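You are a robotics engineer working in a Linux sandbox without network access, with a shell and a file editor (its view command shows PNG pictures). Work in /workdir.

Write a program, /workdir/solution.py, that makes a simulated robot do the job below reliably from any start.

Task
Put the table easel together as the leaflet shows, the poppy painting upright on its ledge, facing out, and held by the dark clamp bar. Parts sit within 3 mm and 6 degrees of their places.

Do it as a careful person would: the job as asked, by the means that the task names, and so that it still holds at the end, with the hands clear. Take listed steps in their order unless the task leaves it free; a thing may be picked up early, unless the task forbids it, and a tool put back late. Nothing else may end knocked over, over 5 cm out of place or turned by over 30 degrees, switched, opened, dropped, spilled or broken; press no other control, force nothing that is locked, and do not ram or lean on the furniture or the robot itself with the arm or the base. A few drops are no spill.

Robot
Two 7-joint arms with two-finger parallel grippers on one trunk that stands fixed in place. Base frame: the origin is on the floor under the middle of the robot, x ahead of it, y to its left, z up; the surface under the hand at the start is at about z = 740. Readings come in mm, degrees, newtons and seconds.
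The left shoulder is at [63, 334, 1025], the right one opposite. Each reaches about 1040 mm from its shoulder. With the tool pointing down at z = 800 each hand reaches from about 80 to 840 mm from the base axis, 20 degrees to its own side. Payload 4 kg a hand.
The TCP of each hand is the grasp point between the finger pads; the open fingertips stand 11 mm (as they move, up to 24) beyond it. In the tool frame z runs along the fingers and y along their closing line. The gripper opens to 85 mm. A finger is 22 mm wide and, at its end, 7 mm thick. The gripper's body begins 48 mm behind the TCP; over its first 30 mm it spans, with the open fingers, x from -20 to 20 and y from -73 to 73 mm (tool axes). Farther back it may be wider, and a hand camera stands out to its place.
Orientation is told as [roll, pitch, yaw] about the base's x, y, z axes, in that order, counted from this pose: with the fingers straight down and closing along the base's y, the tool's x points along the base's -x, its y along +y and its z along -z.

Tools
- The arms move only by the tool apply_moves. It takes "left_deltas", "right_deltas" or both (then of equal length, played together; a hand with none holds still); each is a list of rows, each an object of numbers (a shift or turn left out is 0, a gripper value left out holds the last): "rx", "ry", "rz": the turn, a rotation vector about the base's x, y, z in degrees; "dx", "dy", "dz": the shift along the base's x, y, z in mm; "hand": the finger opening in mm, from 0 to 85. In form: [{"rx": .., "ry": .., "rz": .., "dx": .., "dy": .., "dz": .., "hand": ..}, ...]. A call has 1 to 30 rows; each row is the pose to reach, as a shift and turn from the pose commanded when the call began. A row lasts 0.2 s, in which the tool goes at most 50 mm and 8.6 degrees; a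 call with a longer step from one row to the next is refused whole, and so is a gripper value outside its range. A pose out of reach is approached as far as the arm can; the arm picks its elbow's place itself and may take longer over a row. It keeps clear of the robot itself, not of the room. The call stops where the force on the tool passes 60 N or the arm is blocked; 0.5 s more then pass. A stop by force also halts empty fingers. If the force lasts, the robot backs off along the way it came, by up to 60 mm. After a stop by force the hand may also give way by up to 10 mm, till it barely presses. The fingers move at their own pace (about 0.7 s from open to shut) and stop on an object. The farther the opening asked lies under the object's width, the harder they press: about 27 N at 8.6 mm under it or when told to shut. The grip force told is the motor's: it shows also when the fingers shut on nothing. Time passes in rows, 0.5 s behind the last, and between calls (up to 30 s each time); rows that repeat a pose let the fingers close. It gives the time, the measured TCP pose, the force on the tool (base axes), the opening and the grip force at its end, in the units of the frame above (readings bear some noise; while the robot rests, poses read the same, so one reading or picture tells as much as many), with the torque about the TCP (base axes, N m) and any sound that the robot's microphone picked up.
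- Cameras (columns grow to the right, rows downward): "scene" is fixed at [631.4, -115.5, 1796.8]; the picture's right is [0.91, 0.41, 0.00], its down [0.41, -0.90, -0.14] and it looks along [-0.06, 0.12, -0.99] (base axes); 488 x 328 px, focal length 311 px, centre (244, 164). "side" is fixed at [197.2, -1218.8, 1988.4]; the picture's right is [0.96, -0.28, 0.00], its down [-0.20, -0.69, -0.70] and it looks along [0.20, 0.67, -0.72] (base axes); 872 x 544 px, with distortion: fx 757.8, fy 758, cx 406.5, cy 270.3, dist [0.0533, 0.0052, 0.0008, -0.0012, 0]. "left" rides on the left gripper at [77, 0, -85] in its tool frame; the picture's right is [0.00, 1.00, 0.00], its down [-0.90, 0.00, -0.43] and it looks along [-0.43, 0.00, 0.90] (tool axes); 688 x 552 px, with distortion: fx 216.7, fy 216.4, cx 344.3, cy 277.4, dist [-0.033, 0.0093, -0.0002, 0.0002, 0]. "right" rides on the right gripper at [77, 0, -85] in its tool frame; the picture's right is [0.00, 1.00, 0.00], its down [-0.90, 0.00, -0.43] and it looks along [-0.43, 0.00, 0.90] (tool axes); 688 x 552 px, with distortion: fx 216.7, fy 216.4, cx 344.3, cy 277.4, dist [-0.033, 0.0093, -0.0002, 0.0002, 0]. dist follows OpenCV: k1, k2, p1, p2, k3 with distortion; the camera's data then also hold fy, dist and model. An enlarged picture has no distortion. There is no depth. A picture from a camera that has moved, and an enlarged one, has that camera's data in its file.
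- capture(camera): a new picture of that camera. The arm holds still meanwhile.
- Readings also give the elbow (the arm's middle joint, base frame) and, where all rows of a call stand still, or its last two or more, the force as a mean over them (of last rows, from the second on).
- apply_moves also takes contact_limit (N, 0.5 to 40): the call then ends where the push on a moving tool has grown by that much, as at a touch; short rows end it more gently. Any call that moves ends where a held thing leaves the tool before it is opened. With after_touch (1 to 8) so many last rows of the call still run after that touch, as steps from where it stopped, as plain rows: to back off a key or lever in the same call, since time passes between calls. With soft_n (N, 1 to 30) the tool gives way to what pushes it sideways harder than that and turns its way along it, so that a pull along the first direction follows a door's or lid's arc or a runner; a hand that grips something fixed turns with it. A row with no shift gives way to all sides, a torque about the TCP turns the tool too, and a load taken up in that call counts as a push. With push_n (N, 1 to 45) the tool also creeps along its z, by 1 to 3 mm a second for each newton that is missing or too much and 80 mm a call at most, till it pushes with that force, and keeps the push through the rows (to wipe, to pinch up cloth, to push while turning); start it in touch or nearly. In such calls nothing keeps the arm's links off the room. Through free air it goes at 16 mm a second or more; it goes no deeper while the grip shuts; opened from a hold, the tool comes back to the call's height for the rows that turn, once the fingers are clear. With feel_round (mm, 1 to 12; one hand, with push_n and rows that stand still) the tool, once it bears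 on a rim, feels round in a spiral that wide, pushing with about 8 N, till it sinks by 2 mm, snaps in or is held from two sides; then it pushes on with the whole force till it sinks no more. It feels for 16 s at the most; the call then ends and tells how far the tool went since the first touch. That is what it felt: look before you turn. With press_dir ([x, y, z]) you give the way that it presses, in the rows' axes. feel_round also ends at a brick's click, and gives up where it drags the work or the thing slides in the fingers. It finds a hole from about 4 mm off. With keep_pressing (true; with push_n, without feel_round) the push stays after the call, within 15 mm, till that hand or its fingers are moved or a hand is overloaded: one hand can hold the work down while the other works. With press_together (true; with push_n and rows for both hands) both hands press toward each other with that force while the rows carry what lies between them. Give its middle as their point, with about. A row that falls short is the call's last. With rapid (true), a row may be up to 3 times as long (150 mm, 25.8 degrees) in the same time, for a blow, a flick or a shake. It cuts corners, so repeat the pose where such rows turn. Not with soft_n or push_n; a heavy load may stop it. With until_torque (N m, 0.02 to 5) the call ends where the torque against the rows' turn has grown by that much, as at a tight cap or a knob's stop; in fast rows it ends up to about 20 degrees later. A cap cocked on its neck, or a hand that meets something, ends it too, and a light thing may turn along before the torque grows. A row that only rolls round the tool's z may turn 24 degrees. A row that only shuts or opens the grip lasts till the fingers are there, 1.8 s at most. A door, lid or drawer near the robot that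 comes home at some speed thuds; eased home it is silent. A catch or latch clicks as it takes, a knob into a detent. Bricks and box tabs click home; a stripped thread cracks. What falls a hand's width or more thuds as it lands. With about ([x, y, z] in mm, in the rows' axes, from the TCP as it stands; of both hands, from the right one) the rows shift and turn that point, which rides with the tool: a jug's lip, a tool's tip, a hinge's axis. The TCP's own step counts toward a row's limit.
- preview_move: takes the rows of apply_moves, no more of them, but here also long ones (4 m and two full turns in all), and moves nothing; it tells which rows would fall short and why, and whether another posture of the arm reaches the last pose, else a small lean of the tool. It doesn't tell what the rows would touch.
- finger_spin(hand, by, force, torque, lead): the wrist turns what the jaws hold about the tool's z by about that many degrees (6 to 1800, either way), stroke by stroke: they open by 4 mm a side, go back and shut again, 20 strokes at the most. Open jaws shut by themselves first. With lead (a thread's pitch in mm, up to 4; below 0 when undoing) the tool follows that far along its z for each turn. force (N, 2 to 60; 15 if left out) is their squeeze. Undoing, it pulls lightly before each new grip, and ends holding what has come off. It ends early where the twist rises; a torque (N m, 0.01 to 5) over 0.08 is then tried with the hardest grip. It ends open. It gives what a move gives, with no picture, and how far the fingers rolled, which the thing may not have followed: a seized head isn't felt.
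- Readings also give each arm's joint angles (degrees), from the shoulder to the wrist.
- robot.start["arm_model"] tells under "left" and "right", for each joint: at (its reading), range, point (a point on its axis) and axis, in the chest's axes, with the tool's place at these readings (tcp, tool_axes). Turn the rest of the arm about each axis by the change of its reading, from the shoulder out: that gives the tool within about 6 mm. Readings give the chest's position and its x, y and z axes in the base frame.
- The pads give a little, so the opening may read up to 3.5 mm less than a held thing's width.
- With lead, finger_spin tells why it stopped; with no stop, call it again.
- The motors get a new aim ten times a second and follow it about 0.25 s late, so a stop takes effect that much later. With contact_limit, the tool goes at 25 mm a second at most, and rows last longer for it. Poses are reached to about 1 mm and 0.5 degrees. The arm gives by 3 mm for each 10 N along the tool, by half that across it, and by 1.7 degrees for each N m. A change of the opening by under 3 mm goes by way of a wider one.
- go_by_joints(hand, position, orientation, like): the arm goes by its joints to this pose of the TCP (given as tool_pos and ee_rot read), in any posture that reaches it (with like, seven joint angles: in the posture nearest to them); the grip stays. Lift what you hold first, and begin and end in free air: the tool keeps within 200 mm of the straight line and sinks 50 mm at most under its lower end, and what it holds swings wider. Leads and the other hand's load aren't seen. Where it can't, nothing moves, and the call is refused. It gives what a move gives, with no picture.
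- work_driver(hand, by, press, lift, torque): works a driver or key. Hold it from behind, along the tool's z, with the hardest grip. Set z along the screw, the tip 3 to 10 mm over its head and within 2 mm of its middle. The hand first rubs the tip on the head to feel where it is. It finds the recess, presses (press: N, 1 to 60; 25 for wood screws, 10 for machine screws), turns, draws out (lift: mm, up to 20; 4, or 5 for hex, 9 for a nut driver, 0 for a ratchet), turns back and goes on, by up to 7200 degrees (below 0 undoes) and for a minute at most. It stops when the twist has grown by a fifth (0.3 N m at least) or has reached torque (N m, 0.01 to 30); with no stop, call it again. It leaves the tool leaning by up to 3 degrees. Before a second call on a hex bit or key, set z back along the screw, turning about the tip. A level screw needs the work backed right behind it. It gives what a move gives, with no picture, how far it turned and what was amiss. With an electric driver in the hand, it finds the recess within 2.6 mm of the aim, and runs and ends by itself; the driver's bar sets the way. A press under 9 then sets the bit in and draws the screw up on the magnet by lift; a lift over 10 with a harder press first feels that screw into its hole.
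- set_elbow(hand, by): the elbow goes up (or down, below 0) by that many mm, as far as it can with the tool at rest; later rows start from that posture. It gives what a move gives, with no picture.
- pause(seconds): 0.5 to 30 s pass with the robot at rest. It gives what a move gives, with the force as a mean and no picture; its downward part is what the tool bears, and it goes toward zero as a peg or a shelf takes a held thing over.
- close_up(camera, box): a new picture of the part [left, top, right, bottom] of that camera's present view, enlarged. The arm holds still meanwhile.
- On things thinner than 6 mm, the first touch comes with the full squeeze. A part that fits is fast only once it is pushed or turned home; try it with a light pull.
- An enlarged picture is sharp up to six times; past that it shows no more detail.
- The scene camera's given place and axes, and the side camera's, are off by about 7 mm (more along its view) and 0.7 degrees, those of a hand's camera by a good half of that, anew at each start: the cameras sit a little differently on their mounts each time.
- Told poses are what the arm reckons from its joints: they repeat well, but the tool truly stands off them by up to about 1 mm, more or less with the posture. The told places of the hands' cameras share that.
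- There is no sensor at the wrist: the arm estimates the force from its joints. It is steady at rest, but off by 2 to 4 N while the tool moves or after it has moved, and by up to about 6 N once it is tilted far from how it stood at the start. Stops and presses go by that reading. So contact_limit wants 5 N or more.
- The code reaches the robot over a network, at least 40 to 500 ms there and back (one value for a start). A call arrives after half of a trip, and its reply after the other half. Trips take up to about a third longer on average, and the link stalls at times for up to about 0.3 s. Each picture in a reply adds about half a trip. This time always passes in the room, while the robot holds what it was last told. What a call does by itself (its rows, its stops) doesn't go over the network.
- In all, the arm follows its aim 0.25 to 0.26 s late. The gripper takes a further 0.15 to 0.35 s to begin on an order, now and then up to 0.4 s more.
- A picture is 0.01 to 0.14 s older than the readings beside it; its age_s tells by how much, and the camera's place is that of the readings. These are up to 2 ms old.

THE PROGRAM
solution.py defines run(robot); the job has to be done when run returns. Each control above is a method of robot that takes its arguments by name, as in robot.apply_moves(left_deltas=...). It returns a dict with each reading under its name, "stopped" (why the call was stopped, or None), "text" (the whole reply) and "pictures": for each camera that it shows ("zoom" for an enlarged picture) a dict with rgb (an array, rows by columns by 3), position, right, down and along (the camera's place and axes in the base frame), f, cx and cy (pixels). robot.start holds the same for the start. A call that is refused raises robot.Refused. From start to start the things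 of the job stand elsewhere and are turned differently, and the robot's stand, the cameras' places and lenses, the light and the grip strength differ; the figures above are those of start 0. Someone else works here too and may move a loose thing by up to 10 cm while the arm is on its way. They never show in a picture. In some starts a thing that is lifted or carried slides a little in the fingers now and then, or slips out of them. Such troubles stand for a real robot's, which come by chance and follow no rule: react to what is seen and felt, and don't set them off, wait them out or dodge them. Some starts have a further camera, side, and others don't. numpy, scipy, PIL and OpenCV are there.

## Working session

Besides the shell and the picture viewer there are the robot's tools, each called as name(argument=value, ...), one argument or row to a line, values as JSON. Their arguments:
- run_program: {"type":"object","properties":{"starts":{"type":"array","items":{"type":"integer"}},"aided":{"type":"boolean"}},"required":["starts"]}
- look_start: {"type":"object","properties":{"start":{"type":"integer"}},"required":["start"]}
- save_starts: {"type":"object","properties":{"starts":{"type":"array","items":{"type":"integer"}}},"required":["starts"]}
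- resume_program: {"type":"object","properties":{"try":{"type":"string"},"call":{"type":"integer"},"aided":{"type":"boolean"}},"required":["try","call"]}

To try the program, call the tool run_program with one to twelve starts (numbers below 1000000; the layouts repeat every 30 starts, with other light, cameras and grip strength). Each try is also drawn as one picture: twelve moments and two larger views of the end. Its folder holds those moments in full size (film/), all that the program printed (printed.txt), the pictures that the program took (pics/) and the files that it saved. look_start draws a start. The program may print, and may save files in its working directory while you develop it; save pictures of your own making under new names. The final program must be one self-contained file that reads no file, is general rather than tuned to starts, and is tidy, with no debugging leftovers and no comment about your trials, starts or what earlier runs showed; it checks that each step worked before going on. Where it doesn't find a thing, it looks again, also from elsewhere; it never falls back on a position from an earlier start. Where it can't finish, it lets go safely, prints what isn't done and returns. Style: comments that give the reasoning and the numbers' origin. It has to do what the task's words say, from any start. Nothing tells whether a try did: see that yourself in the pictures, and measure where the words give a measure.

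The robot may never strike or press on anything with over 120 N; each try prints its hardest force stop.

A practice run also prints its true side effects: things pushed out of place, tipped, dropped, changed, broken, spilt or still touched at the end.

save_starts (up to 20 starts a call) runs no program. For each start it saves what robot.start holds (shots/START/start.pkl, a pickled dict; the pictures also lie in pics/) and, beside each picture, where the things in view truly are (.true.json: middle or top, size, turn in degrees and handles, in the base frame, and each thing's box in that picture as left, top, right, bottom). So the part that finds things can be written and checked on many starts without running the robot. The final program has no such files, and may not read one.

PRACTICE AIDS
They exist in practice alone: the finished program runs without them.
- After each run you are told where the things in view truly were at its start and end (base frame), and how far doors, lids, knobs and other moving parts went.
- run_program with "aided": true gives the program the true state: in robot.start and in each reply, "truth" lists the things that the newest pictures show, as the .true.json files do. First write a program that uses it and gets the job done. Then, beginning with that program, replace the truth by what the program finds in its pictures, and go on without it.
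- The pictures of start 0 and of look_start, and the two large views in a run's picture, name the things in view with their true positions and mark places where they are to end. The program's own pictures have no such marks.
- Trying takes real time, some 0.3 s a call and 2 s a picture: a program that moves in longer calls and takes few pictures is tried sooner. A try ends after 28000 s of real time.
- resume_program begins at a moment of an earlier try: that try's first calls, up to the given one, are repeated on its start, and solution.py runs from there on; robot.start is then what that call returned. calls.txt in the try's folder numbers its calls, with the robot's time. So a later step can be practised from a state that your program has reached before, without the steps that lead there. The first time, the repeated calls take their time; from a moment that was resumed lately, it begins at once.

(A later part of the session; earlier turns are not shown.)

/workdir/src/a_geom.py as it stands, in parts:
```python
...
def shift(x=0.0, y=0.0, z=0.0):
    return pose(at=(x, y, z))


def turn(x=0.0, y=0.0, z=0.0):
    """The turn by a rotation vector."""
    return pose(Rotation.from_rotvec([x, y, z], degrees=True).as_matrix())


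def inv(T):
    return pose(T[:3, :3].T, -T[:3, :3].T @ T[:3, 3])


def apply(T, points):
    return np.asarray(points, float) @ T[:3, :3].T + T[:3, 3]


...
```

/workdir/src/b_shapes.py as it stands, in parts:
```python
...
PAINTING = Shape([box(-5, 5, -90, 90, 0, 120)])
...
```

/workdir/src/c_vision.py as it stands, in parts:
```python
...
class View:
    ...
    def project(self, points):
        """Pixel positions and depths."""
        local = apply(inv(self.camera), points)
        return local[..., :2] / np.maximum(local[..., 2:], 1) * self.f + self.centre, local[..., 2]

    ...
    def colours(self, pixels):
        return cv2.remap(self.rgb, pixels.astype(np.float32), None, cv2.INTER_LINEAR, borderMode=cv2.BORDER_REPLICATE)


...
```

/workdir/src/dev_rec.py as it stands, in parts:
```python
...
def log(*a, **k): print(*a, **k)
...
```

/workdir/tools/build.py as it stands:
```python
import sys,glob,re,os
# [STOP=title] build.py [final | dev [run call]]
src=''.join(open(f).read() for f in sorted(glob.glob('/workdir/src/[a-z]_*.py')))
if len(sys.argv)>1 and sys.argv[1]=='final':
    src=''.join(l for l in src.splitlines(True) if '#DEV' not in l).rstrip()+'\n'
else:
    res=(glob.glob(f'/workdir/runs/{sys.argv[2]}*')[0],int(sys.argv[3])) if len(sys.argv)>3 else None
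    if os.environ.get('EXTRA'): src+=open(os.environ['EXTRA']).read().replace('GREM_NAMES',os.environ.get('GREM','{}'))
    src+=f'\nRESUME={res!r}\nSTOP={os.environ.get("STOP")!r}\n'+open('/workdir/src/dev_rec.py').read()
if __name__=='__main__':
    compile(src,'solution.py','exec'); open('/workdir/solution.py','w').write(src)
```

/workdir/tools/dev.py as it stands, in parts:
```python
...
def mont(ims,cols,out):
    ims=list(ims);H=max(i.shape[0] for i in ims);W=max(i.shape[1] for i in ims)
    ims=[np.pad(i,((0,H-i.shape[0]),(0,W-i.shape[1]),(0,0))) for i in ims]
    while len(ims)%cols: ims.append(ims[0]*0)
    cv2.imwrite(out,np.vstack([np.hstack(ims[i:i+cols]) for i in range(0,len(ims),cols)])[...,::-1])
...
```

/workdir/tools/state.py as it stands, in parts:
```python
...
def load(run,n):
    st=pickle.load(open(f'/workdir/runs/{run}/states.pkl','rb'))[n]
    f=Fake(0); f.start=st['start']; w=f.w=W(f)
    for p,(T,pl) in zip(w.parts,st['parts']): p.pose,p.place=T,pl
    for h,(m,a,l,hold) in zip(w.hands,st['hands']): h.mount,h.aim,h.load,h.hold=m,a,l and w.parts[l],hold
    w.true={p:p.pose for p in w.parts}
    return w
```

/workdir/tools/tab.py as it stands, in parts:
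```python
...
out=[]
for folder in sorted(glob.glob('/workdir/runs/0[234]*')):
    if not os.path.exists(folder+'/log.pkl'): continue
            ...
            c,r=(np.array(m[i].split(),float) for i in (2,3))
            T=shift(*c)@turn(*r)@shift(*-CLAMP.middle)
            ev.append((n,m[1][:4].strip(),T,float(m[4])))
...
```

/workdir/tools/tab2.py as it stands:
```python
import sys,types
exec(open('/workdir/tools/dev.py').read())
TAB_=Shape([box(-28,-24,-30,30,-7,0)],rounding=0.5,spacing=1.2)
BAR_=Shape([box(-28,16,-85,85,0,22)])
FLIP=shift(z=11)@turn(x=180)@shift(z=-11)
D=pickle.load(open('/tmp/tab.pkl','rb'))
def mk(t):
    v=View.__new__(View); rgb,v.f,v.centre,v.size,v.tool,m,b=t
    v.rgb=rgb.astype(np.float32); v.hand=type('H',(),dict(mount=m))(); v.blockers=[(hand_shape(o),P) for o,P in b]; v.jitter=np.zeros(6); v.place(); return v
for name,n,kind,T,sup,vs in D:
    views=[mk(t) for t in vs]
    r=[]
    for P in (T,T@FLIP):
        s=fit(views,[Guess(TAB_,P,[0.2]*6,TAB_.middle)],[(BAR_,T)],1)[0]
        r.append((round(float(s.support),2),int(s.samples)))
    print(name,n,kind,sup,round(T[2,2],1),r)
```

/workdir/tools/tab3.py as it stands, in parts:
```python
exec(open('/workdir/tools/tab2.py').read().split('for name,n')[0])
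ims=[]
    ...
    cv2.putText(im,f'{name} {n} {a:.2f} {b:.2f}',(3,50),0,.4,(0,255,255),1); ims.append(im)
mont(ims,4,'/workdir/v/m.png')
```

```bash
cd /workdir && grep -B1 '^poppies' runs/036_start54/dev.txt runs/036_start29/dev.txt runs/042_start15/dev.txt | cut -c6-190; sed -e 's/(pick|  moved \\\[.\*?\\\]) clamp bar/(front) painting/; s/CLAMP.middle/PAINTING.middle/; s#/tmp/tab.pkl#/tmp/front.pkl#; s#runs/0\[234\]\*#runs/0[34]*#' tools/tab.py > /tmp/front.py; OMP_NUM_THREADS=1 python3 /tmp/front.py | tail -1
cat > /tmp/f2.py <<'EOF'
exec(open('/workdir/tools/tab2.py').read().split('for name,n')[0].replace('tab.pkl','front.pkl'))
ims=[]
def st(view,T):
    y, z = np.meshgrid(np.arange(-70, 71, 2), np.arange(25, 106, 2))
    rgb = view.colours(view.project(apply(T, np.dstack([np.full(y.shape, -5), y, z])))[0])
    redness = (rgb[..., 0] - rgb[..., 1]) / (rgb[..., 0] + rgb[..., 1] + 20)
    b = redness > np.median(redness) + 0.06
    return round(float(b.mean()),2), round(float(z[b].mean())) if b.any() else 0
M=shift(*PAINTING.middle)
for name,n,kind,T,sup,vs in D:
    view=mk(vs[0]); a,b=st(view,T),st(view,T@M@turn(x=180)@inv(M))
    if T[2,2]>.99 and len(ims)>3: continue
    y,z=np.meshgrid(np.arange(95,-95,-1),np.arange(125,-5,-1))
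    im=view.colours(view.project(apply(T,np.dstack([np.full(y.shape,-5),y,z])))[0]).astype(np.uint8)
    cv2.putText(im,f'{name[-11:]} {sup}',(3,12),0,.4,(0,0,255),1);cv2.putText(im,f'{a} {b}',(3,124),0,.4,(0,0,255),1); ims.append(im)
mont(ims,7,'/workdir/v/m.png')
EOF
OMP_NUM_THREADS=1 python3 /tmp/f2.py
```

```text
036_start54/dev.txt-front painting [ 615.2  -324.69  808.15] [-0.07 -0.07  0.05] (0.98, 165) err [0.2  0.31 0.15]
036_start54/dev.txt:poppies 0.32119546547578154 70.3048128342246

036_start54/dev.txt-front painting [ 688.09 -325.77  762.45] [ -1.83 102.93   0.25] (0.99, 244) err [0.09 0.23 0.45]
036_start54/dev.txt:poppies 0.2950875987633116 70.43655413271246

036_start54/dev.txt-front painting [ 689.72 -314.6   762.43] [ -0.03 103.42  -0.25] (0.78, 248) err [-3.28 -0.6   1.43]
036_start54/dev.txt:poppies 0.2785984197870148 72.87916152897657

036_start54/dev.txt-front painting [ 701.8  -298.58  761.73] [  2.1  106.09  -4.79] (0.79, 243) err [3.8  0.42 1.73]
036_start54/dev.txt:poppies 0.3366540707660598 63.70612244897959

036_start54/dev.txt-front painting [ 702.37 -298.86  761.42] [  2.06 106.01  -4.54] (0.78, 243) err [4.37 0.14 1.42]
036_start54/dev.txt:poppies 0.35142562693232565 63.608015640273706

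036_start54/dev.txt-front painting [ 702.32 -298.58  761.07] [  2.1  105.95  -4.92] (0.79, 245) err [4.32 0.42 1.07]
036_start54/dev.txt:poppies 0.34283751288217107 63.6813627254509

036_start54/dev.txt-front painting [ 701.84 -297.71  761.5 ] [  2.1  106.06  -5.15] (0.79, 243) err [3.84 1.29 1.5 ]
036_start54/dev.txt:poppies 0.35142562693232565 63.666666666666664

036_start54/dev.txt-front painting [ 698.11 -299.58  760.23] [  1.79 102.05  -3.67] (0.99, 248) err [ 0.11 -0.58  0.23]
036_start54/dev.txt:poppies 0.318447268979732 69.99460625674217

036_start54/dev.txt-front painting [ 698.1  -299.73  760.25] [  1.78 102.05  -3.69] (0.99, 248) err [ 0.1  -0.73  0.25]
036_start54/dev.txt:poppies 0.318447268979732 70.22977346278317

036_start54/dev.txt-front painting [ 698.04 -299.68  760.4 ] [  1.79 102.04  -3.68] (0.99, 248) err [ 0.04 -0.68  0.4 ]
036_start54/dev.txt:poppies 0.32050841635176913 70.34833869239014

036_start29/dev.txt-front painting [ 514.97 -223.43  808.69] [0.09 0.03 0.03] (1.0, 197) err [-0.03  1.57  0.69]
036_start29/dev.txt:poppies 0.320164891789763 70.28326180257511

036_start29/dev.txt-front painting [ 579.49 -223.51  762.61] [  0.09 102.71   0.33] (0.87, 219) err [3.49 1.49 2.61]
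036_start29/dev.txt:poppies 0.33905874270010306 65.59777102330294

036_start29/dev.txt-front painting [ 581.21 -215.4   764.42] [  1.83 103.22  -1.18] (0.71, 216) err [ 2.21 -0.4   5.42]
036_start29/dev.txt:poppies 0.3308141532119547 64.3914849428868

036_start29/dev.txt-front painting [ 582.74 -207.54  763.48] [  1.83 103.02  -0.39] (0.71, 222) err [ 2.74 -1.54  4.48]
036_start29/dev.txt:poppies 0.34146341463414637 64.14084507042253

036_start29/dev.txt-front painting [ 584.54 -199.36  764.03] [  3.04 103.2   -2.66] (0.71, 218) err [ 2.54 -0.36  5.03]
036_start29/dev.txt:poppies 0.3380281690140845 64.36178861788618

036_start29/dev.txt-front painting [ 583.21 -179.1   760.28] [ 1.7  98.66 -1.6 ] (1.0, 223) err [1.21 0.9  1.28]
036_start29/dev.txt:poppies 0.31638612160769497 70.48317046688382

042_start15/dev.txt-front painting [ 461.85 -275.45  807.21] [-0.08 -5.28 -0.13] (0.74, 172) err [-3.15 -0.45 -0.79]
042_start15/dev.txt:poppies 0.3321882514599794 76.37952430196484

042_start15/dev.txt-front painting [ 465.08 -275.15  808.28] [0.12 0.02 0.01] (1.0, 179) err [ 0.08 -0.15  0.28]
042_start15/dev.txt:poppies 0.3222260391618001 70.36460554371003

042_start15/dev.txt-front painting [ 464.87 -275.65  808.32] [ 0.09 -0.03 -0.1 ] (1.0, 176) err [-0.13 -0.65  0.32]
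042_start15/dev.txt:poppies 0.320164891789763 70.2725321888412

042_start15/dev.txt-CHECK [('left post', np.True_, True, -0.1, 0.7), ('right post', np.True_, True, -0.0, 0.7), ('left peg', None, True, 0.1, 1.3), ('right peg', None, True, 0.6, 0.8), 
042_start15/dev.txt:poppies 0.31569907248368256 71.6550598476605
/workdir/runs/044_start17 93
```

View /workdir/v/m.png

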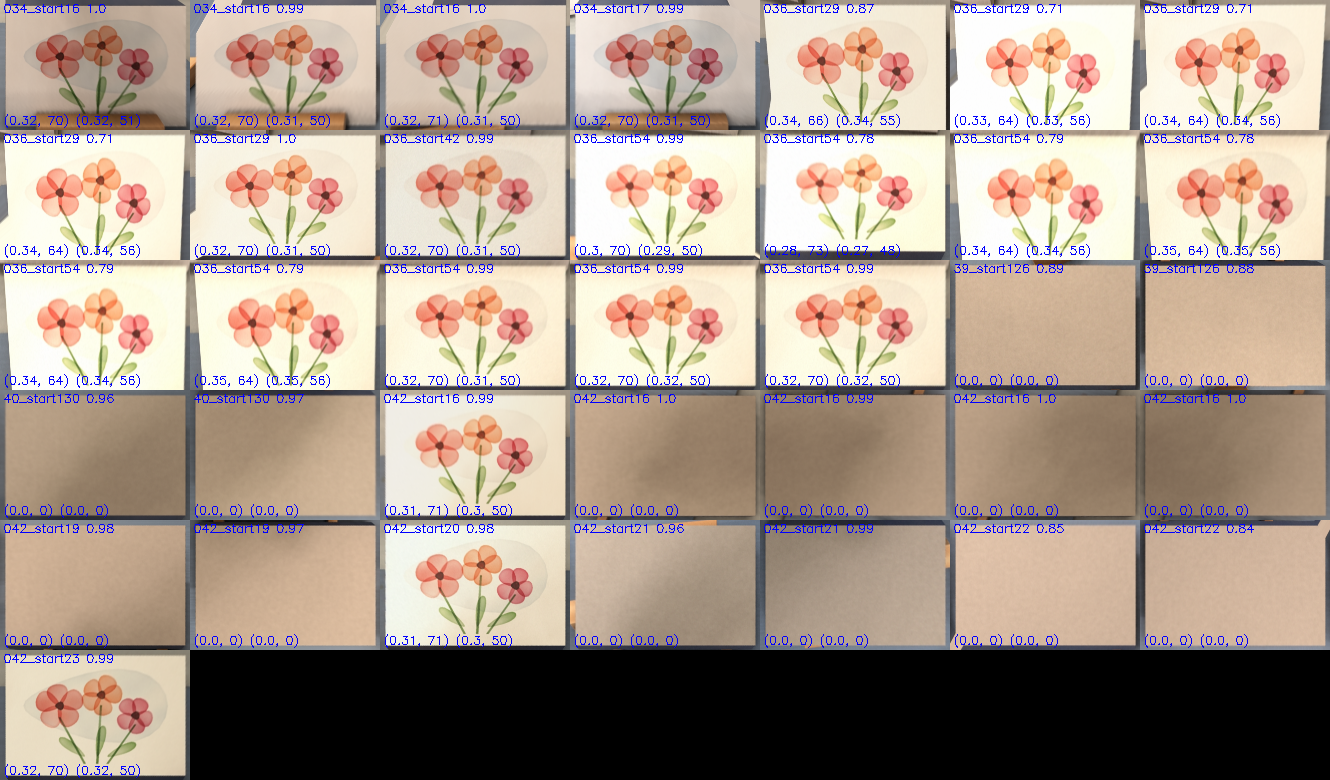

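```bash
cd /workdir && python3 tools/build.py dev && df -h /workdir | tail -1
```

```text
/dev/vda        252G   20G   63G  24% /
```

run_program(
  starts=[134,144,145,146,147,148,149,150,151,152,153,154],
  aided=true,
)

```text
start 134: the program ran to its end; ended at 802 s after 373 calls; force stops 0; side effects: none; picture: runs/050_start134/film.png
truly, at the start (base frame, mm): easel post middle [420.0, 219.0, 763.0], turned 86.0 degrees; easel peg middle [415.0, 16.0, 755.0], turned -164.0 degrees; easel post middle [420.0, -289.0, 763.0], turned 94.0 degrees; easel peg middle [415.0, -86.0, 755.0], turned -164.0 degrees; easel ledge middle [520.0, 248.0, 770.0], turned 89.0 degrees; poppy painting middle [565.0, -275.0, 808.0], turned -90.0 degrees; dark clamp bar middle [613.0, 274.0, 763.0], turned 81.0 degrees; easel top rail middle [488.0, -348.0, 763.0], turned -102.0 degrees; easel base middle [525.0, -35.0, 767.0], turned -90.0 degrees; table easel drawing board middle [520.0, -35.0, 751.0], turned -90.0 degrees
truly, at the end (base frame, mm): easel post middle [524.0, 24.0, 881.0], turned 90.0 degrees; easel peg middle [525.0, 33.0, 813.0], turned 167.0 degrees; easel post middle [523.0, -96.0, 881.0], turned 90.0 degrees; easel peg middle [525.0, -105.0, 813.0], turned 14.0 degrees; easel ledge middle [509.0, -36.0, 834.0], turned -90.0 degrees; poppy painting middle [498.0, -36.0, 893.0], turned -90.0 degrees; dark clamp bar middle [516.0, -36.0, 960.0], turned -90.0 degrees; easel top rail middle [522.0, -36.0, 999.0], turned 90.0 degrees
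The ledge: it had to be set down otherwise first.
The easel is together and has been checked.
cpu 180 real 1547

start 144: the program ran to its end; ended at 729 s after 373 calls; force stops 0; side effects: none; picture: runs/050_start144/film.png
truly, at the start (base frame, mm): easel post middle [470.0, 169.0, 763.0], turned 83.0 degrees; easel peg middle [465.0, -34.0, 755.0], turned -164.0 degrees; easel post middle [470.0, -339.0, 763.0], turned 96.0 degrees; easel peg middle [465.0, -136.0, 755.0], turned -164.0 degrees; easel ledge middle [542.0, 170.0, 770.0], turned -90.0 degrees; poppy painting middle [615.0, -325.0, 808.0], turned -90.0 degrees; dark clamp bar middle [688.0, 193.0, 759.0], turned 176.0 degrees; easel top rail middle [653.0, -300.0, 755.0], turned 95.0 degrees; easel base middle [575.0, -85.0, 767.0], turned -90.0 degrees; table easel drawing board middle [570.0, -85.0, 751.0], turned -90.0 degrees
truly, at the end (base frame, mm): easel post middle [574.0, -24.0, 881.0], turned 90.0 degrees; easel peg middle [575.0, -15.0, 813.0], turned 166.0 degrees; easel post middle [574.0, -144.0, 881.0], turned 90.0 degrees; easel peg middle [575.0, -153.0, 813.0], turned 14.0 degrees; easel ledge middle [559.0, -84.0, 834.0], turned -90.0 degrees; poppy painting middle [548.0, -84.0, 893.0], turned -90.0 degrees; dark clamp bar middle [567.0, -84.0, 960.0], turned -90.0 degrees; easel top rail middle [572.0, -84.0, 999.0], turned -90.0 degrees
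The easel is together and has been checked.
cpu 290 real 1728

start 145: the program ran to its end; ended at 835 s after 359 calls; force stops 0; side effects: none; picture: runs/050_start145/film.png
truly, at the start (base frame, mm): easel post middle [320.0, 319.0, 763.0], turned 87.0 degrees; easel peg middle [315.0, 116.0, 755.0], turned -164.0 degrees; easel post middle [320.0, -189.0, 763.0], turned 92.0 degrees; easel peg middle [315.0, 14.0, 755.0], turned -164.0 degrees; easel ledge middle [392.0, 320.0, 770.0], turned -90.0 degrees; poppy painting middle [465.0, -175.0, 808.0], turned -90.0 degrees; dark clamp bar middle [525.0, 305.0, 761.0], turned 121.0 degrees; easel top rail middle [414.0, -223.0, 759.0], turned -87.0 degrees; easel base middle [425.0, 65.0, 767.0], turned -90.0 degrees; table easel drawing board middle [420.0, 65.0, 751.0], turned -90.0 degrees; table easel leaflet middle [735.0, 108.0, 873.0], turned -84.0 degrees
truly, at the end (base frame, mm): easel post middle [423.0, 125.0, 881.0], turned 90.0 degrees; easel peg middle [425.0, 133.0, 813.0], turned 167.0 degrees; easel post middle [423.0, 4.0, 881.0], turned 90.0 degrees; easel peg middle [425.0, -4.0, 813.0], turned 14.0 degrees; easel ledge middle [409.0, 65.0, 834.0], turned -90.0 degrees; poppy painting middle [398.0, 66.0, 893.0], turned -90.0 degrees; dark clamp bar middle [416.0, 64.0, 960.0], turned -90.0 degrees; easel top rail middle [422.0, 64.0, 999.0], turned -90.0 degrees
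The easel is together and has been checked.
cpu 153 real 1548

start 146: the program ran to its end; ended at 775 s after 402 calls; force stops 0; side effects: none; picture: runs/050_start146/film.png
truly, at the start (base frame, mm): easel post middle [470.0, 319.0, 763.0], turned 85.0 degrees; easel peg middle [465.0, 116.0, 755.0], turned -164.0 degrees; easel post middle [470.0, -189.0, 763.0], turned 94.0 degrees; easel peg middle [465.0, 14.0, 755.0], turned -164.0 degrees; easel ledge middle [551.0, 354.0, 770.0], turned 90.0 degrees; poppy painting middle [615.0, -175.0, 808.0], turned -90.0 degrees; dark clamp bar middle [638.0, 292.0, 763.0], turned 92.0 degrees; easel top rail middle [696.0, -224.0, 755.0], turned 48.0 degrees; easel base middle [575.0, 65.0, 767.0], turned -90.0 degrees; table easel drawing board middle [570.0, 65.0, 751.0], turned -90.0 degrees
truly, at the end (base frame, mm): easel post middle [573.0, 121.0, 881.0], turned 92.0 degrees; easel peg middle [590.0, 230.0, 755.0], turned 160.0 degrees; easel post middle [578.0, 1.0, 881.0], turned 92.0 degrees; easel peg middle [580.0, -10.0, 813.0], turned 19.0 degrees; easel ledge middle [561.0, 60.0, 829.0], turned -88.0 degrees; poppy painting middle [550.0, 62.0, 889.0], turned -87.0 degrees; dark clamp bar middle [638.0, 292.0, 763.0], turned 92.0 degrees; easel top rail middle [696.0, -224.0, 755.0], turned 48.0 degrees
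The ledge: it had to be set down otherwise first.
The ledge: it had to be set down otherwise first.
The painting: it isn't home.
The painting: it isn't home.
The ledge: there is no way to take it.
The end: no way to take it
cpu 240 real 1596

start 147: the program ran to its end; ended at 758 s after 356 calls; force stops 0; side effects: none; picture: runs/050_start147/film.png
truly, at the start (base frame, mm): easel post middle [470.0, 219.0, 763.0], turned 87.0 degrees; easel peg middle [465.0, 16.0, 755.0], turned -164.0 degrees; easel post middle [470.0, -289.0, 763.0], turned 92.0 degrees; easel peg middle [465.0, -86.0, 755.0], turned -164.0 degrees; easel ledge middle [542.0, 220.0, 770.0], turned -90.0 degrees; poppy painting middle [615.0, -275.0, 808.0], turned -90.0 degrees; dark clamp bar middle [685.0, 255.0, 759.0], turned -168.0 degrees; easel top rail middle [532.0, -381.0, 760.0], turned -90.0 degrees; easel base middle [575.0, -35.0, 767.0], turned -90.0 degrees; table easel drawing board middle [570.0, -35.0, 751.0], turned -90.0 degrees
truly, at the end (base frame, mm): easel post middle [575.0, 24.0, 881.0], turned 90.0 degrees; easel peg middle [576.0, 33.0, 813.0], turned 167.0 degrees; easel post middle [575.0, -96.0, 881.0], turned 90.0 degrees; easel peg middle [577.0, -104.0, 813.0], turned 16.0 degrees; easel ledge middle [560.0, -36.0, 833.0], turned -90.0 degrees; poppy painting middle [550.0, -36.0, 893.0], turned -90.0 degrees; dark clamp bar middle [568.0, -36.0, 960.0], turned -90.0 degrees; easel top rail middle [574.0, -36.0, 999.0], turned -90.0 degrees
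The easel is together and has been checked.
cpu 157 real 1589

start 148: the program ran to its end; ended at 657 s after 368 calls; force stops 0; side effects: none; picture: runs/050_start148/film.png
truly, at the start (base frame, mm): easel post middle [370.0, 269.0, 763.0], turned 94.0 degrees; easel peg middle [365.0, 66.0, 755.0], turned -164.0 degrees; easel post middle [370.0, -239.0, 763.0], turned 87.0 degrees; easel peg middle [365.0, -36.0, 755.0], turned -164.0 degrees; easel ledge middle [442.0, 270.0, 770.0], turned -90.0 degrees; poppy painting middle [515.0, -225.0, 808.0], turned -90.0 degrees; dark clamp bar middle [532.0, 270.0, 763.0], turned -90.0 degrees; easel top rail middle [308.0, -21.0, 752.0], turned 83.0 degrees; easel base middle [475.0, 15.0, 767.0], turned -90.0 degrees; table easel drawing board middle [470.0, 15.0, 751.0], turned -90.0 degrees; table easel leaflet middle [744.0, 66.0, 873.0], turned -90.0 degrees
truly, at the end (base frame, mm): easel post middle [473.0, 74.0, 881.0], turned 90.0 degrees; easel peg middle [475.0, 83.0, 813.0], turned 168.0 degrees; easel post middle [473.0, -46.0, 881.0], turned 90.0 degrees; easel peg middle [475.0, -54.0, 813.0], turned 15.0 degrees; easel ledge middle [458.0, 14.0, 834.0], turned -90.0 degrees; poppy painting middle [448.0, 14.0, 893.0], turned -90.0 degrees; dark clamp bar middle [466.0, 13.0, 960.0], turned -90.0 degrees; easel top rail middle [472.0, 12.0, 999.0], turned -90.0 degrees
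The left post: it slipped out of the fingers.
The easel is together and has been checked.
cpu 257 real 1530

start 149: the program ran to its end; ended at 705 s after 356 calls; force stops 0; side effects: none; picture: runs/050_start149/film.png
truly, at the start (base frame, mm): easel post middle [370.0, 269.0, 763.0], turned 85.0 degrees; easel peg middle [365.0, 66.0, 755.0], turned -164.0 degrees; easel post middle [370.0, -239.0, 763.0], turned 94.0 degrees; easel peg middle [365.0, -36.0, 755.0], turned -164.0 degrees; easel ledge middle [455.0, 338.0, 770.0], turned 88.0 degrees; poppy painting middle [515.0, -225.0, 808.0], turned -90.0 degrees; dark clamp bar middle [591.0, 233.0, 759.0], turned 95.0 degrees; easel top rail middle [430.0, -235.0, 763.0], turned -90.0 degrees; easel base middle [475.0, 15.0, 767.0], turned -90.0 degrees; table easel drawing board middle [470.0, 15.0, 751.0], turned -90.0 degrees; table easel leaflet middle [787.0, 24.0, 873.0], turned -102.0 degrees
truly, at the end (base frame, mm): easel post middle [473.0, 76.0, 881.0], turned 90.0 degrees; easel peg middle [474.0, 84.0, 813.0], turned 167.0 degrees; easel post middle [474.0, -44.0, 881.0], turned 90.0 degrees; easel peg middle [475.0, -53.0, 813.0], turned 14.0 degrees; easel ledge middle [458.0, 16.0, 834.0], turned -90.0 degrees; poppy painting middle [448.0, 17.0, 893.0], turned -90.0 degrees; dark clamp bar middle [466.0, 15.0, 960.0], turned -90.0 degrees; easel top rail middle [472.0, 16.0, 999.0], turned -90.0 degrees
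The easel is together and has been checked.
cpu 155 real 1473

start 150: the program ran to its end; ended at 714 s after 361 calls; force stops 0; side effects: none; picture: runs/050_start150/film.png
truly, at the start (base frame, mm): easel post middle [470.0, 219.0, 763.0], turned 89.0 degrees; easel peg middle [465.0, 16.0, 755.0], turned -164.0 degrees; easel post middle [470.0, -289.0, 763.0], turned 91.0 degrees; easel peg middle [465.0, -86.0, 755.0], turned -164.0 degrees; easel ledge middle [542.0, 220.0, 770.0], turned -90.0 degrees; poppy painting middle [615.0, -275.0, 808.0], turned -90.0 degrees; dark clamp bar middle [674.0, 299.0, 762.0], turned 18.0 degrees; easel top rail middle [530.0, -285.0, 763.0], turned -90.0 degrees; easel base middle [575.0, -35.0, 767.0], turned -90.0 degrees; table easel drawing board middle [570.0, -35.0, 751.0], turned -90.0 degrees
truly, at the end (base frame, mm): easel post middle [574.0, 25.0, 881.0], turned 90.0 degrees; easel peg middle [575.0, 33.0, 813.0], turned 130.0 degrees; easel post middle [575.0, -95.0, 881.0], turned 90.0 degrees; easel peg middle [576.0, -104.0, 813.0], turned 15.0 degrees; easel ledge middle [559.0, -35.0, 834.0], turned -90.0 degrees; poppy painting middle [549.0, -35.0, 893.0], turned -90.0 degrees; dark clamp bar middle [567.0, -35.0, 960.0], turned -90.0 degrees; easel top rail middle [573.0, -35.0, 999.0], turned -90.0 degrees
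The easel is together and has been checked.
cpu 168 real 1482

start 151: the program ran to its end; ended at 743 s after 356 calls; force stops 0; side effects: none; picture: runs/050_start151/film.png
truly, at the start (base frame, mm): easel post middle [420.0, 269.0, 763.0], turned 83.0 degrees; easel peg middle [415.0, 66.0, 755.0], turned -164.0 degrees; easel post middle [420.0, -239.0, 763.0], turned 96.0 degrees; easel peg middle [415.0, -36.0, 755.0], turned -164.0 degrees; easel ledge middle [492.0, 270.0, 770.0], turned -90.0 degrees; poppy painting middle [565.0, -225.0, 808.0], turned -90.0 degrees; dark clamp bar middle [623.0, 284.0, 763.0], turned -81.0 degrees; easel top rail middle [665.0, -75.0, 755.0], turned 87.0 degrees; easel base middle [525.0, 15.0, 767.0], turned -90.0 degrees; table easel drawing board middle [520.0, 15.0, 751.0], turned -90.0 degrees
truly, at the end (base frame, mm): easel post middle [523.0, 75.0, 881.0], turned 90.0 degrees; easel peg middle [525.0, 84.0, 813.0], turned 168.0 degrees; easel post middle [523.0, -45.0, 881.0], turned 90.0 degrees; easel peg middle [524.0, -54.0, 813.0], turned 16.0 degrees; easel ledge middle [508.0, 15.0, 834.0], turned -90.0 degrees; poppy painting middle [497.0, 17.0, 893.0], turned -90.0 degrees; dark clamp bar middle [516.0, 14.0, 960.0], turned -90.0 degrees; easel top rail middle [522.0, 14.0, 999.0], turned 90.0 degrees
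The easel is together and has been checked.
cpu 161 real 1574

start 152: the program ran to its end; ended at 694 s after 361 calls; force stops 0; side effects: none; picture: runs/050_start152/film.png
truly, at the start (base frame, mm): easel post middle [320.0, 269.0, 763.0], turned 87.0 degrees; easel peg middle [315.0, 66.0, 755.0], turned -164.0 degrees; easel post middle [320.0, -239.0, 763.0], turned 92.0 degrees; easel peg middle [315.0, -36.0, 755.0], turned -164.0 degrees; easel ledge middle [392.0, 270.0, 770.0], turned -90.0 degrees; poppy painting middle [465.0, -225.0, 808.0], turned -90.0 degrees; dark clamp bar middle [536.0, 324.0, 763.0], turned 136.0 degrees; easel top rail middle [380.0, -235.0, 763.0], turned -90.0 degrees; easel base middle [425.0, 15.0, 767.0], turned -90.0 degrees; table easel drawing board middle [420.0, 15.0, 751.0], turned -90.0 degrees; table easel leaflet middle [738.0, 87.0, 873.0], turned -88.0 degrees
truly, at the end (base frame, mm): easel post middle [423.0, 75.0, 881.0], turned 90.0 degrees; easel peg middle [425.0, 83.0, 813.0], turned 12.0 degrees; easel post middle [423.0, -45.0, 881.0], turned 90.0 degrees; easel peg middle [424.0, -53.0, 813.0], turned 14.0 degrees; easel ledge middle [408.0, 15.0, 834.0], turned -90.0 degrees; poppy painting middle [398.0, 16.0, 893.0], turned -90.0 degrees; dark clamp bar middle [416.0, 15.0, 960.0], turned -90.0 degrees; easel top rail middle [422.0, 15.0, 999.0], turned 90.0 degrees
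The easel is together and has been checked.
cpu 157 real 1459

start 153: the program ran to its end; ended at 708 s after 353 calls; force stops 0; side effects: none; picture: runs/050_start153/film.png
truly, at the start (base frame, mm): easel post middle [370.0, 169.0, 763.0], turned 91.0 degrees; easel peg middle [365.0, -34.0, 755.0], turned -164.0 degrees; easel post middle [370.0, -339.0, 763.0], turned 89.0 degrees; easel peg middle [365.0, -136.0, 755.0], turned -164.0 degrees; easel ledge middle [442.0, 170.0, 770.0], turned -90.0 degrees; poppy painting middle [515.0, -325.0, 808.0], turned -90.0 degrees; dark clamp bar middle [532.0, 170.0, 763.0], turned -90.0 degrees; easel top rail middle [464.0, -299.0, 755.0], turned 76.0 degrees; easel base middle [475.0, -85.0, 767.0], turned -90.0 degrees; table easel drawing board middle [470.0, -85.0, 751.0], turned -90.0 degrees; table easel leaflet middle [749.0, -150.0, 873.0], turned -92.0 degrees
truly, at the end (base frame, mm): easel post middle [474.0, -25.0, 881.0], turned 90.0 degrees; easel peg middle [475.0, -17.0, 813.0], turned 165.0 degrees; easel post middle [473.0, -145.0, 881.0], turned 90.0 degrees; easel peg middle [474.0, -154.0, 813.0], turned 14.0 degrees; easel ledge middle [459.0, -86.0, 834.0], turned -90.0 degrees; poppy painting middle [448.0, -85.0, 893.0], turned -90.0 degrees; dark clamp bar middle [467.0, -85.0, 960.0], turned -90.0 degrees; easel top rail middle [472.0, -85.0, 999.0], turned 89.0 degrees
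The easel is together and has been checked.
cpu 157 real 1481

start 154: the program ran to its end; ended at 682 s after 358 calls; force stops 0; side effects: none; picture: runs/050_start154/film.png
truly, at the start (base frame, mm): easel post middle [470.0, 219.0, 763.0], turned 88.0 degrees; easel peg middle [465.0, 16.0, 755.0], turned -164.0 degrees; easel post middle [470.0, -289.0, 763.0], turned 92.0 degrees; easel peg middle [465.0, -86.0, 755.0], turned -164.0 degrees; easel ledge middle [542.0, 220.0, 770.0], turned -90.0 degrees; poppy painting middle [615.0, -275.0, 808.0], turned -90.0 degrees; dark clamp bar middle [711.0, 278.0, 760.0], turned -24.0 degrees; easel top rail middle [416.0, -258.0, 754.0], turned 97.0 degrees; easel base middle [575.0, -35.0, 767.0], turned -90.0 degrees; table easel drawing board middle [570.0, -35.0, 751.0], turned -90.0 degrees; table easel leaflet middle [874.0, -14.0, 873.0], turned -86.0 degrees
truly, at the end (base frame, mm): easel post middle [574.0, 25.0, 881.0], turned 90.0 degrees; easel peg middle [575.0, 34.0, 813.0], turned 165.0 degrees; easel post middle [573.0, -95.0, 881.0], turned 90.0 degrees; easel peg middle [574.0, -103.0, 813.0], turned 14.0 degrees; easel ledge middle [559.0, -34.0, 834.0], turned -90.0 degrees; poppy painting middle [548.0, -34.0, 893.0], turned -90.0 degrees; dark clamp bar middle [566.0, -35.0, 960.0], turned -90.0 degrees; easel top rail middle [572.0, -35.0, 999.0], turned -91.0 degrees
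The easel is together and has been checked.
cpu 160 real 1488
```

```bash
cd /workdir && cat > tools/track.py <<'EOF'
# track.py RUN name: the true places of a thing, whenever they change
import pickle,sys
L=pickle.load(open(f'/workdir/runs/{sys.argv[1]}/log.pkl','rb')); k=L['state']['n'] if L['state'] else 0; last={}
for name,kw,r in L['calls'][1:]:
    if isinstance(r,str): continue
    k+=1
    if name!='close_up': continue
    now=[(t['name'],t['centre'],t.get('yaw')) for t in r.get('truth') or [] if any(a in t['name'] for a in sys.argv[2:])]
    if now and now!=last: print(k,now); last=now
EOF
python3 tools/track.py 050_start146 peg | cut -c1-200; grep -n 'CHECK\|^The\|INSPECT\|aside' runs/050_start146/dev.txt | cut -c1-260
```

```text
6 [('easel peg', [465.0, 116.0, 755.0], -164.0), ('easel peg', [465.0, 14.0, 755.0], -164.0)]
132 [('easel peg', [577.0, 165.0, 814.0], -174.0), ('easel peg', [465.0, 14.0, 755.0], -164.0)]
136 [('easel peg', [576.0, 156.0, 814.0], -180.0), ('easel peg', [465.0, 14.0, 755.0], -164.0)]
138 [('easel peg', [576.0, 156.0, 815.0], -180.0), ('easel peg', [465.0, 14.0, 755.0], -164.0)]
144 [('easel peg', [576.0, 131.0, 814.0], -180.0), ('easel peg', [465.0, 14.0, 755.0], -164.0)]
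151 [('easel peg', [576.0, 132.0, 814.0], 174.0), ('easel peg', [465.0, 14.0, 755.0], -164.0)]
172 [('easel peg', [576.0, 132.0, 814.0], 174.0), ('easel peg', [576.0, -35.0, 815.0], -1.0)]
176 [('easel peg', [576.0, 132.0, 814.0], 174.0), ('easel peg', [575.0, -27.0, 814.0], 1.0)]
184 [('easel peg', [576.0, 132.0, 814.0], 173.0), ('easel peg', [576.0, -2.0, 814.0], -1.0)]
185 [('easel peg', [576.0, 132.0, 814.0], 173.0), ('easel peg', [575.0, -2.0, 814.0], -1.0)]
191 [('easel peg', [577.0, 132.0, 814.0], 171.0), ('easel peg', [576.0, -3.0, 814.0], 14.0)]
214 [('easel peg', [577.0, 132.0, 814.0], 170.0), ('easel peg', [576.0, -3.0, 814.0], 14.0)]
235 [('easel peg', [577.0, 132.0, 814.0], 169.0), ('easel peg', [576.0, -3.0, 814.0], 14.0)]
251 [('easel peg', [577.0, 132.0, 814.0], 168.0), ('easel peg', [576.0, -3.0, 814.0], 14.0)]
264 [('easel peg', [577.0, 132.0, 813.0], 158.0), ('easel peg', [576.0, -3.0, 814.0], 14.0)]
269 [('easel peg', [576.0, 132.0, 813.0], 162.0), ('easel peg', [576.0, -3.0, 814.0], 14.0)]
288 [('easel peg', [576.0, 132.0, 813.0], 163.0), ('easel peg', [576.0, -3.0, 814.0], 14.0)]
292 [('easel peg', [576.0, 132.0, 813.0], 164.0), ('easel peg', [576.0, -4.0, 813.0], 14.0)]
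300 [('easel peg', [577.0, 133.0, 813.0], 164.0), ('easel peg', [577.0, -4.0, 813.0], 15.0)]
302 [('easel peg', [577.0, 133.0, 813.0], 164.0), ('easel peg', [577.0, -4.0, 813.0], 14.0)]
306 [('easel peg', [576.0, 133.0, 813.0], 165.0), ('easel peg', [576.0, -4.0, 813.0], 13.0)]
351 [('easel peg', [590.0, 230.0, 755.0], 160.0), ('easel peg', [580.0, -9.0, 814.0], 16.0)]
361 [('easel peg', [590.0, 230.0, 755.0], 160.0), ('easel peg', [580.0, -10.0, 813.0], 19.0)]
122:CHECKPOINT 50 cpu 101
152:INSPECT left post 81 (array([ 0.12,  0.6 ,  0.92,  0.33, -0.12,  0.55]), np.True_)
153:CHECKPOINT 81 cpu 107
184:INSPECT right post 113 (array([-0.25, -0.71,  0.98, -0.18, -0.05,  1.03]), np.True_)
185:CHECKPOINT 113 cpu 114
227:INSPECT left peg 152 (array([ 0.33,  0.45,  0.19, -2.57,  1.11,  0.11]), np.True_)
228:CHECKPOINT 152 cpu 117
271:INSPECT right peg 192 (array([ 0.47, -0.59, -0.24,  2.93,  0.22,  0.69]), np.True_)
272:CHECKPOINT 192 cpu 121
281:aside [0. 0. 1.] 0 4 3 0 [ 0. 20.  0.  0.  0.  0.]
291:The ledge: it had to be set down otherwise first.
300:CHECKPOINT 217 cpu 128
306:aside [0. 0. 1.] 0 4 3 0 [-42.2   -9.51  -0.19  -3.69   0.07  -0.  ]
316:The ledge: it had to be set down otherwise first.
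325:CHECKPOINT 238 cpu 138
366:INSPECT ledge 270 (array([ 0.27,  0.22,  0.08,  0.12, -2.69, -0.18]), np.True_)
367:CHECKPOINT 270 cpu 151
415:INSPECT painting 307 False
416:The painting: it isn't home.
429:INSPECT painting 324 False
436:CHECK [('left post', np.True_, True, 0.1, 0.7), ('right post', np.True_, True, 0.2, 0.8), ('left peg', None, True, 0.1, 1.0), ('right peg', None, True, 0.2, 1.0), ('ledge', np.True_, True, -0.3, 0.7)]
464:CHECKPOINT 332 cpu 207
510:INSPECT painting 367 (array([ 0.38, -1.01,  0.65, -2.96,  0.24,  0.25]), np.False_)
511:The painting: it isn't home.
524:INSPECT painting 384 (array([ 0.63, -1.36,  0.75, -3.28,  0.22,  0.24]), np.False_)
531:CHECK [('left post', np.True_, True, 0.3, 1.0), ('right post', np.True_, True, 0.0, 1.0), ('left peg', None, True, -0.2, 1.2), ('right peg', None, True, 1.3, 1.8), ('ledge', np.True_, False, -4.5, 7.9)]
532:CHECKPOINT 384 cpu 229
534:The ledge: there is no way to take it.
544:INSPECT ledge 400 (array([-0.14, -1.22, -4.89, -3.15,  0.55, -0.11]), np.False_)
550:CHECK [('left post', np.True_, True, 0.4, 1.0), ('right post', np.True_, True, -0.0, 1.0), ('left peg', None, True, -0.2, 1.2), ('right peg', None, True, 1.3, 1.7)]
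551:CHECKPOINT 400 cpu 239
553:The end: no way to take it
```

```bash
cd /workdir && sed -n '368,492p' runs/050_start146/dev.txt | grep -v 'cand\|framed\|moved.*\(base\|post\)' | sed 's/ J \[[^]]*\]//; s/: the force on the tool changed.*//' | cut -c1-190
```

```text
   #272 t=508.7 r apply [442.0, -97.9, 909.0] [-6.7, -0.1, 90.1] F [0.2, 1.1, 0.3] o 85.3 0.0 
front painting [ 615.19 -175.32  808.72] [-0.24 -0.16 -0.07] (1.0, 157) err [ 0.19 -0.32  0.72]
poppies 0.3215389900377877 70.26068376068376
   #275 t=512.4 l apply [442.0, 405.0, 1086.8] [0.0, -0.3, -134.8] F [2.0, 1.5, 1.5] o 73.4 0.0 
   #276 t=514.0 l apply [441.9, 404.8, 1086.9] [0.0, 0.2, -134.8] F [2.0, 0.7, 0.5] o 85.3 0.1 
   #278 t=518.8 r apply [615.3, -196.4, 927.9] [0.1, -14.8, 90.0] F [-1.0, 0.6, -0.9] o 24.1 0.0 
grasp painting 3 6 4
pick painting [ 615.19 -175.22  808.52] [-0.32 -0.12 -0.01] (0.85, 161) err [ 0.19 -0.22  0.52]
   #280 t=521.0 r apply [614.5, -192.0, 913.1] [0.1, -14.8, 90.0] F [-0.4, 0.6, 1.1] o 24.1 0.0 
   #281 t=523.8 r apply [615.2, -181.3, 869.7] [0.1, -14.8, 90.0] F [-0.2, 0.1, 0.5] o 24.1 0.0 {'contact_limit': 10}
   #282 t=525.6 r apply [615.2, -181.4, 869.7] [0.1, -14.8, 90.0] F [-0.2, -0.5, 0.6] o 10.1 20.8 
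   #283 t=527.8 r apply [615.2, -180.6, 914.4] [0.1, -14.8, 90.0] F [-0.6, 0.3, -2.5] o 10.1 20.7 
   #285 t=534.5 r apply [499.6, 58.5, 993.6] [10.4, -14.9, 87.3] F [-0.1, -0.7, -2.4] o 10.1 20.9 
   #287 t=539.3 l apply [589.2, 220.8, 924.7] [7.0, 0.0, 135.1] F [0.5, 1.3, 0.8] o 85.3 0.0 
  moved [-0.16  0.1  -0.2  -0.32  0.39  0.1 ] ledge [559.83  64.43 833.81] [-0.19 -2.31 -0.06] (0.9, 948) err [-0.17 -0.57 -0.19]
  moved [ 0.39 -0.42 -0.08  0.14 -0.18 -0.33] painting [489.24  64.06 917.57] [ 2.69  8.89 -2.39] (0.87, 219) err [ 4.24 -0.94  5.57]
  rel [-58.77   2.6   24.4    2.48  -0.62  -2.54]
   #291 t=545.9 r apply [560.4, 62.8, 985.0] [11.1, -12.5, 89.6] F [-1.3, 0.9, -2.7] o 10.1 20.6 
  moved [ 0.07 -0.09  0.01 -0.02  0.3   0.04] ledge [559.97  64.33 833.91] [-0.21 -2.01 -0.02] (0.86, 569) err [-0.03  0.33 -0.09]
  moved [-0.01  0.32 -0.52  0.37 -0.08 -0.27] painting [550.5   66.21 915.87] [-1.21  9.77  0.57] (0.77, 241) err [10.5   1.21 11.87]
  rel [ 1.37  0.55 22.59 -1.16  0.41  0.69]
   #295 t=551.4 r apply [557.7, 59.5, 977.0] [10.7, -13.6, 88.8] F [-1.4, -0.2, -1.1] o 10.1 20.5 {'contact_limit': 10}
   #296 t=553.4 r apply [558.0, 59.3, 967.5] [10.8, -13.5, 89.2] F [-1.5, 0.3, -1.1] o 10.1 20.6 
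  peck 0 [0. 0. 0.] [-0.34 -0.58 -4.96 -0.16  0.1   0.22]
   #297 t=554.6 r apply [558.6, 59.9, 961.4] [11.1, -13.6, 89.2] F [-3.4, 0.8, 0.5] o 10.1 20.5 {'contact_limit': 10}
   #298 t=555.8 r apply [557.9, 59.6, 958.5] [10.9, -13.6, 89.2] F [-1.4, -0.3, -0.6] o 10.1 21.0 {'contact_limit': 5}
   #299 t=556.6 r apply [557.9, 59.6, 958.5] [10.8, -13.6, 89.3] F [-1.2, -0.1, -0.6] o 10.1 20.7 
  moved [ 0.59 -0.11 -0.16 -0.18  0.58  0.11] ledge [560.7   64.23 833.91] [-0.39 -1.43  0.1 ] (0.89, 571) err [-0.3   0.23 -0.09]
  moved [ 1.33 -0.02 -1.18  0.23 -0.93  0.05] painting [548.2   63.43 886.4 ] [-2.33  8.74  0.5 ] (0.86, 144) err [13.2   2.43  8.4 ]
  rel [-0.59 -3.24 -7.24 -2.27 -1.31  0.61]
   #303 t=562.0 r apply [557.9, 59.7, 958.7] [10.8, -13.6, 89.3] F [-1.2, -1.2, 1.1] o 20.2 0.0 
   #304 t=564.1 r apply [569.4, 45.6, 1015.9] [10.8, -13.6, 89.3] F [-1.5, 1.9, -1.9] o 20.2 0.1 
   #305 t=566.3 l apply [594.3, 225.8, 984.7] [7.0, 0.0, 135.1] F [1.9, 1.6, 0.5] o 85.3 0.2 
  moved [-0.75  0.02 -0.    0.3  -1.03 -0.14] ledge [559.71  64.22 833.62] [-0.09 -2.45 -0.05] (0.87, 500) err [-0.29  0.22 -0.38]
  moved [ 1.54 -0.65 -0.87 -0.25 -1.1  -0.15] painting [551.92  71.13 892.19] [-5.7  10.27 -1.29] (0.58, 278) err [ 71.92  13.13 125.19]
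INSPECT painting 307 False
The painting: it isn't home.
   #309 t=572.5 l apply [442.1, 404.4, 1086.7] [-0.2, 0.0, 180.0] F [1.9, 1.1, 3.4] o 85.3 0.1 
   #311 t=577.6 r apply [505.4, -101.6, 1028.6] [-0.1, -54.8, 70.2] F [-0.4, 0.6, 0.2] o 20.2 0.0 
   #314 t=583.3 r apply [339.3, 22.0, 990.1] [-31.8, 0.1, 119.8] F [0.7, -1.6, 2.6] o 20.2 0.0 
   #317 t=588.3 r apply [441.5, -404.7, 1087.4] [0.1, 0.0, 134.9] F [-0.4, 1.4, 0.3] o 20.2 0.1 
   #318 t=590.3 r apply [441.5, -404.6, 1087.4] [0.1, 0.0, 134.9] F [-0.4, 1.4, 0.2] o 85.3 0.0 
   #320 t=595.2 l apply [450.2, 279.8, 950.3] [41.8, -0.4, -169.8] F [2.5, -0.7, 1.4] o 85.3 0.0 
   #323 t=601.2 l apply [370.8, 86.9, 1042.1] [17.1, -0.2, -120.2] F [0.1, -0.4, 1.3] o 85.3 0.1 
  moved [ 0.14 -0.17  0.26 -0.12 -0.61 -0.04] ledge [559.91  63.88 833.61] [-0.06 -3.2  -0.13] (0.9, 806) err [-0.09 -0.12 -0.39]
  moved [-3.1   0.01  0.   -0.39  3.15  0.13] painting NOT FOUND
INSPECT painting 324 False
  moved [-0.03 -0.03 -0.   -0.02  0.03  0.01] peg [576.73 131.11 813.58] [-2.49  1.18 -0.25] (0.0, 0) err [ 0.73 -1.89  0.58]
  moved [ 0.   -0.03  0.04 -0.02  0.03  0.01] peg [576.45  -3.9  813.58] [  -0.1     4.48 -178.54] (0.0, 0) err [0.45 0.1  0.58]
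  moved [ 0.   -0.   -0.02 -0.    0.07  0.01] ledge [559.9   63.85 833.58] [-0.05 -3.15 -0.12] (0.91, 1412) err [-0.1  -0.15 -0.42]
CHECK [('left post', np.True_, True, 0.1, 0.7), ('right post', np.True_, True, 0.2, 0.8), ('left peg', None, True, 0.1, 1.0), ('right peg', None, True, 0.2, 1.0), ('ledge', np.True_, True, -
   #326 t=613.3 l apply [442.2, 404.8, 1087.1] [-0.2, -0.1, -134.9] F [3.1, 0.3, 1.1] o 85.3 0.0 
   #328 t=618.9 r apply [466.1, -13.1, 1054.0] [0.3, 0.1, -90.2] F [-0.8, -0.8, -1.2] o 85.3 0.0 
   #331 t=621.6 r apply [577.2, -12.9, 1061.9] [0.1, 0.0, -89.8] F [-2.0, -0.3, 0.2] o 85.3 0.0 
board [569.21  64.26 747.64] 0.67 505
found painting [479.29  57.64 767.  ] [ 122.13   -8.42 -122.93] (1.0, 349) err [-0.71 -0.36 -0.  ]
review base [575.43  63.46 766.42] [-0.43  0.   -0.14] (0.97, 280) err [-0.57 -0.54 -0.58]
review clamp bar [637.82 291.98 761.91] [  -0.08   -0.88 -178.2 ] (0.97, 212) err [-0.18 -0.02 -1.09]
review top rail [ 695.17 -225.96  755.35] [ -0.69   0.04 -41.69] (0.99, 103) err [-0.83 -1.96  0.35]
CHECKPOINT 332 cpu 207
   #334 t=648.3 r apply [305.8, -19.3, 867.0] [7.0, 0.0, -90.2] F [0.0, -1.5, 0.8] o 85.3 0.0 
front painting [479.88  57.35 766.42] [-7.09 90.03 -6.05] (0.97, 248) err [-0.12 -0.65 -0.58]
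poppies 0.3198213672277568 70.34049409237379
   #337 t=652.7 r apply [442.1, -404.8, 1087.1] [0.3, -0.1, -134.8] F [-1.9, 0.8, -0.5] o 85.3 0.1 
   #339 t=662.2 r apply [481.4, -48.8, 842.9] [-54.9, -0.2, -179.1] F [-0.5, 0.8, 2.0] o 38.2 0.2 
scoop right 15 24 2 (array([  0.  , -99.15,  60.  ]), array([-0.01,  0.82, -0.57]))
   #340 t=664.8 r apply [481.2, -48.8, 798.2] [-54.9, -0.3, -179.1] F [-0.4, 1.0, 1.4] o 38.2 0.0 {'contact_limit': 10}
   #341 t=666.8 r apply [481.2, -24.3, 794.1] [-54.9, -0.3, -179.1] F [-0.3, -0.5, -1.1] o 38.2 0.2 
   #342 t=668.6 r apply [481.2, -25.0, 794.2] [-55.4, -0.2, -179.4] F [-1.3, -0.8, 1.1] o 17.6 20.8 
   #343 t=671.8 r apply [481.6, -23.9, 871.5] [-55.1, -0.3, -179.3] F [-0.6, 1.7, -5.2] o 10.1 20.5 
   #344 t=673.0 r apply [481.6, -24.4, 871.3] [-55.1, -0.3, -179.4] F [-0.7, 1.0, -4.6] o 10.1 20.8 
   #345 t=675.2 r apply [481.0, -24.7, 916.2] [-55.1, -0.2, -179.4] F [-0.3, 0.3, -4.9] o 10.1 20.4 
   #347 t=682.2 r apply [487.3, -35.3, 1117.7] [-89.9, 80.6, 179.9] F [-0.6, 3.2, -0.4] o 10.1 21.1 
   #348 t=685.0 r apply [487.4, -35.5, 932.4] [-89.2, 80.6, -179.5] F [-0.5, 2.6, 0.4] o 10.1 20.8 
   #350 t=688.8 l apply [404.5, 171.0, 898.0] [16.7, -0.1, -155.1] F [1.8, 3.5, 1.2] o 85.3 0.0 
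  moved [ 1.43 -3.38 -4.26 -3.19  0.39  2.6 ] ledge [560.63  60.06 829.4 ] [-3.15 -2.8   2.54] (0.97, 545) err [-0.37  0.06 -0.6 ]
  moved [ 0.01  0.34 -0.29 -0.    0.01  0.1 ] painting [488.14  65.33 925.81] [-4.49  9.43 -0.93] (0.99, 238) err [-0.86 -0.67 -0.19]
  rel [-61.34   1.57  37.4   -4.55   0.38  -3.04]
   #354 t=694.0 r apply [553.1, -41.2, 903.1] [-116.1, 80.1, 157.1] F [-1.2, 2.3, -0.8] o 10.1 20.7 
  moved [-0.02 -0.52 -0.15 -0.14  0.56 -0.23] ledge [560.75  59.64 829.4 ] [-3.28 -2.23  2.33] (0.94, 479) err [-0.25 -0.36 -0.6 ]
  moved [-0.26  0.28  0.11  0.12  0.19  0.05] painting [548.65  59.52 904.51] [-0.6   8.9   2.36] (1.0, 273) err [-0.35 -0.48 -0.49]
  rel [-0.36 -0.12 15.62 -0.4  -0.34  0.13]
```

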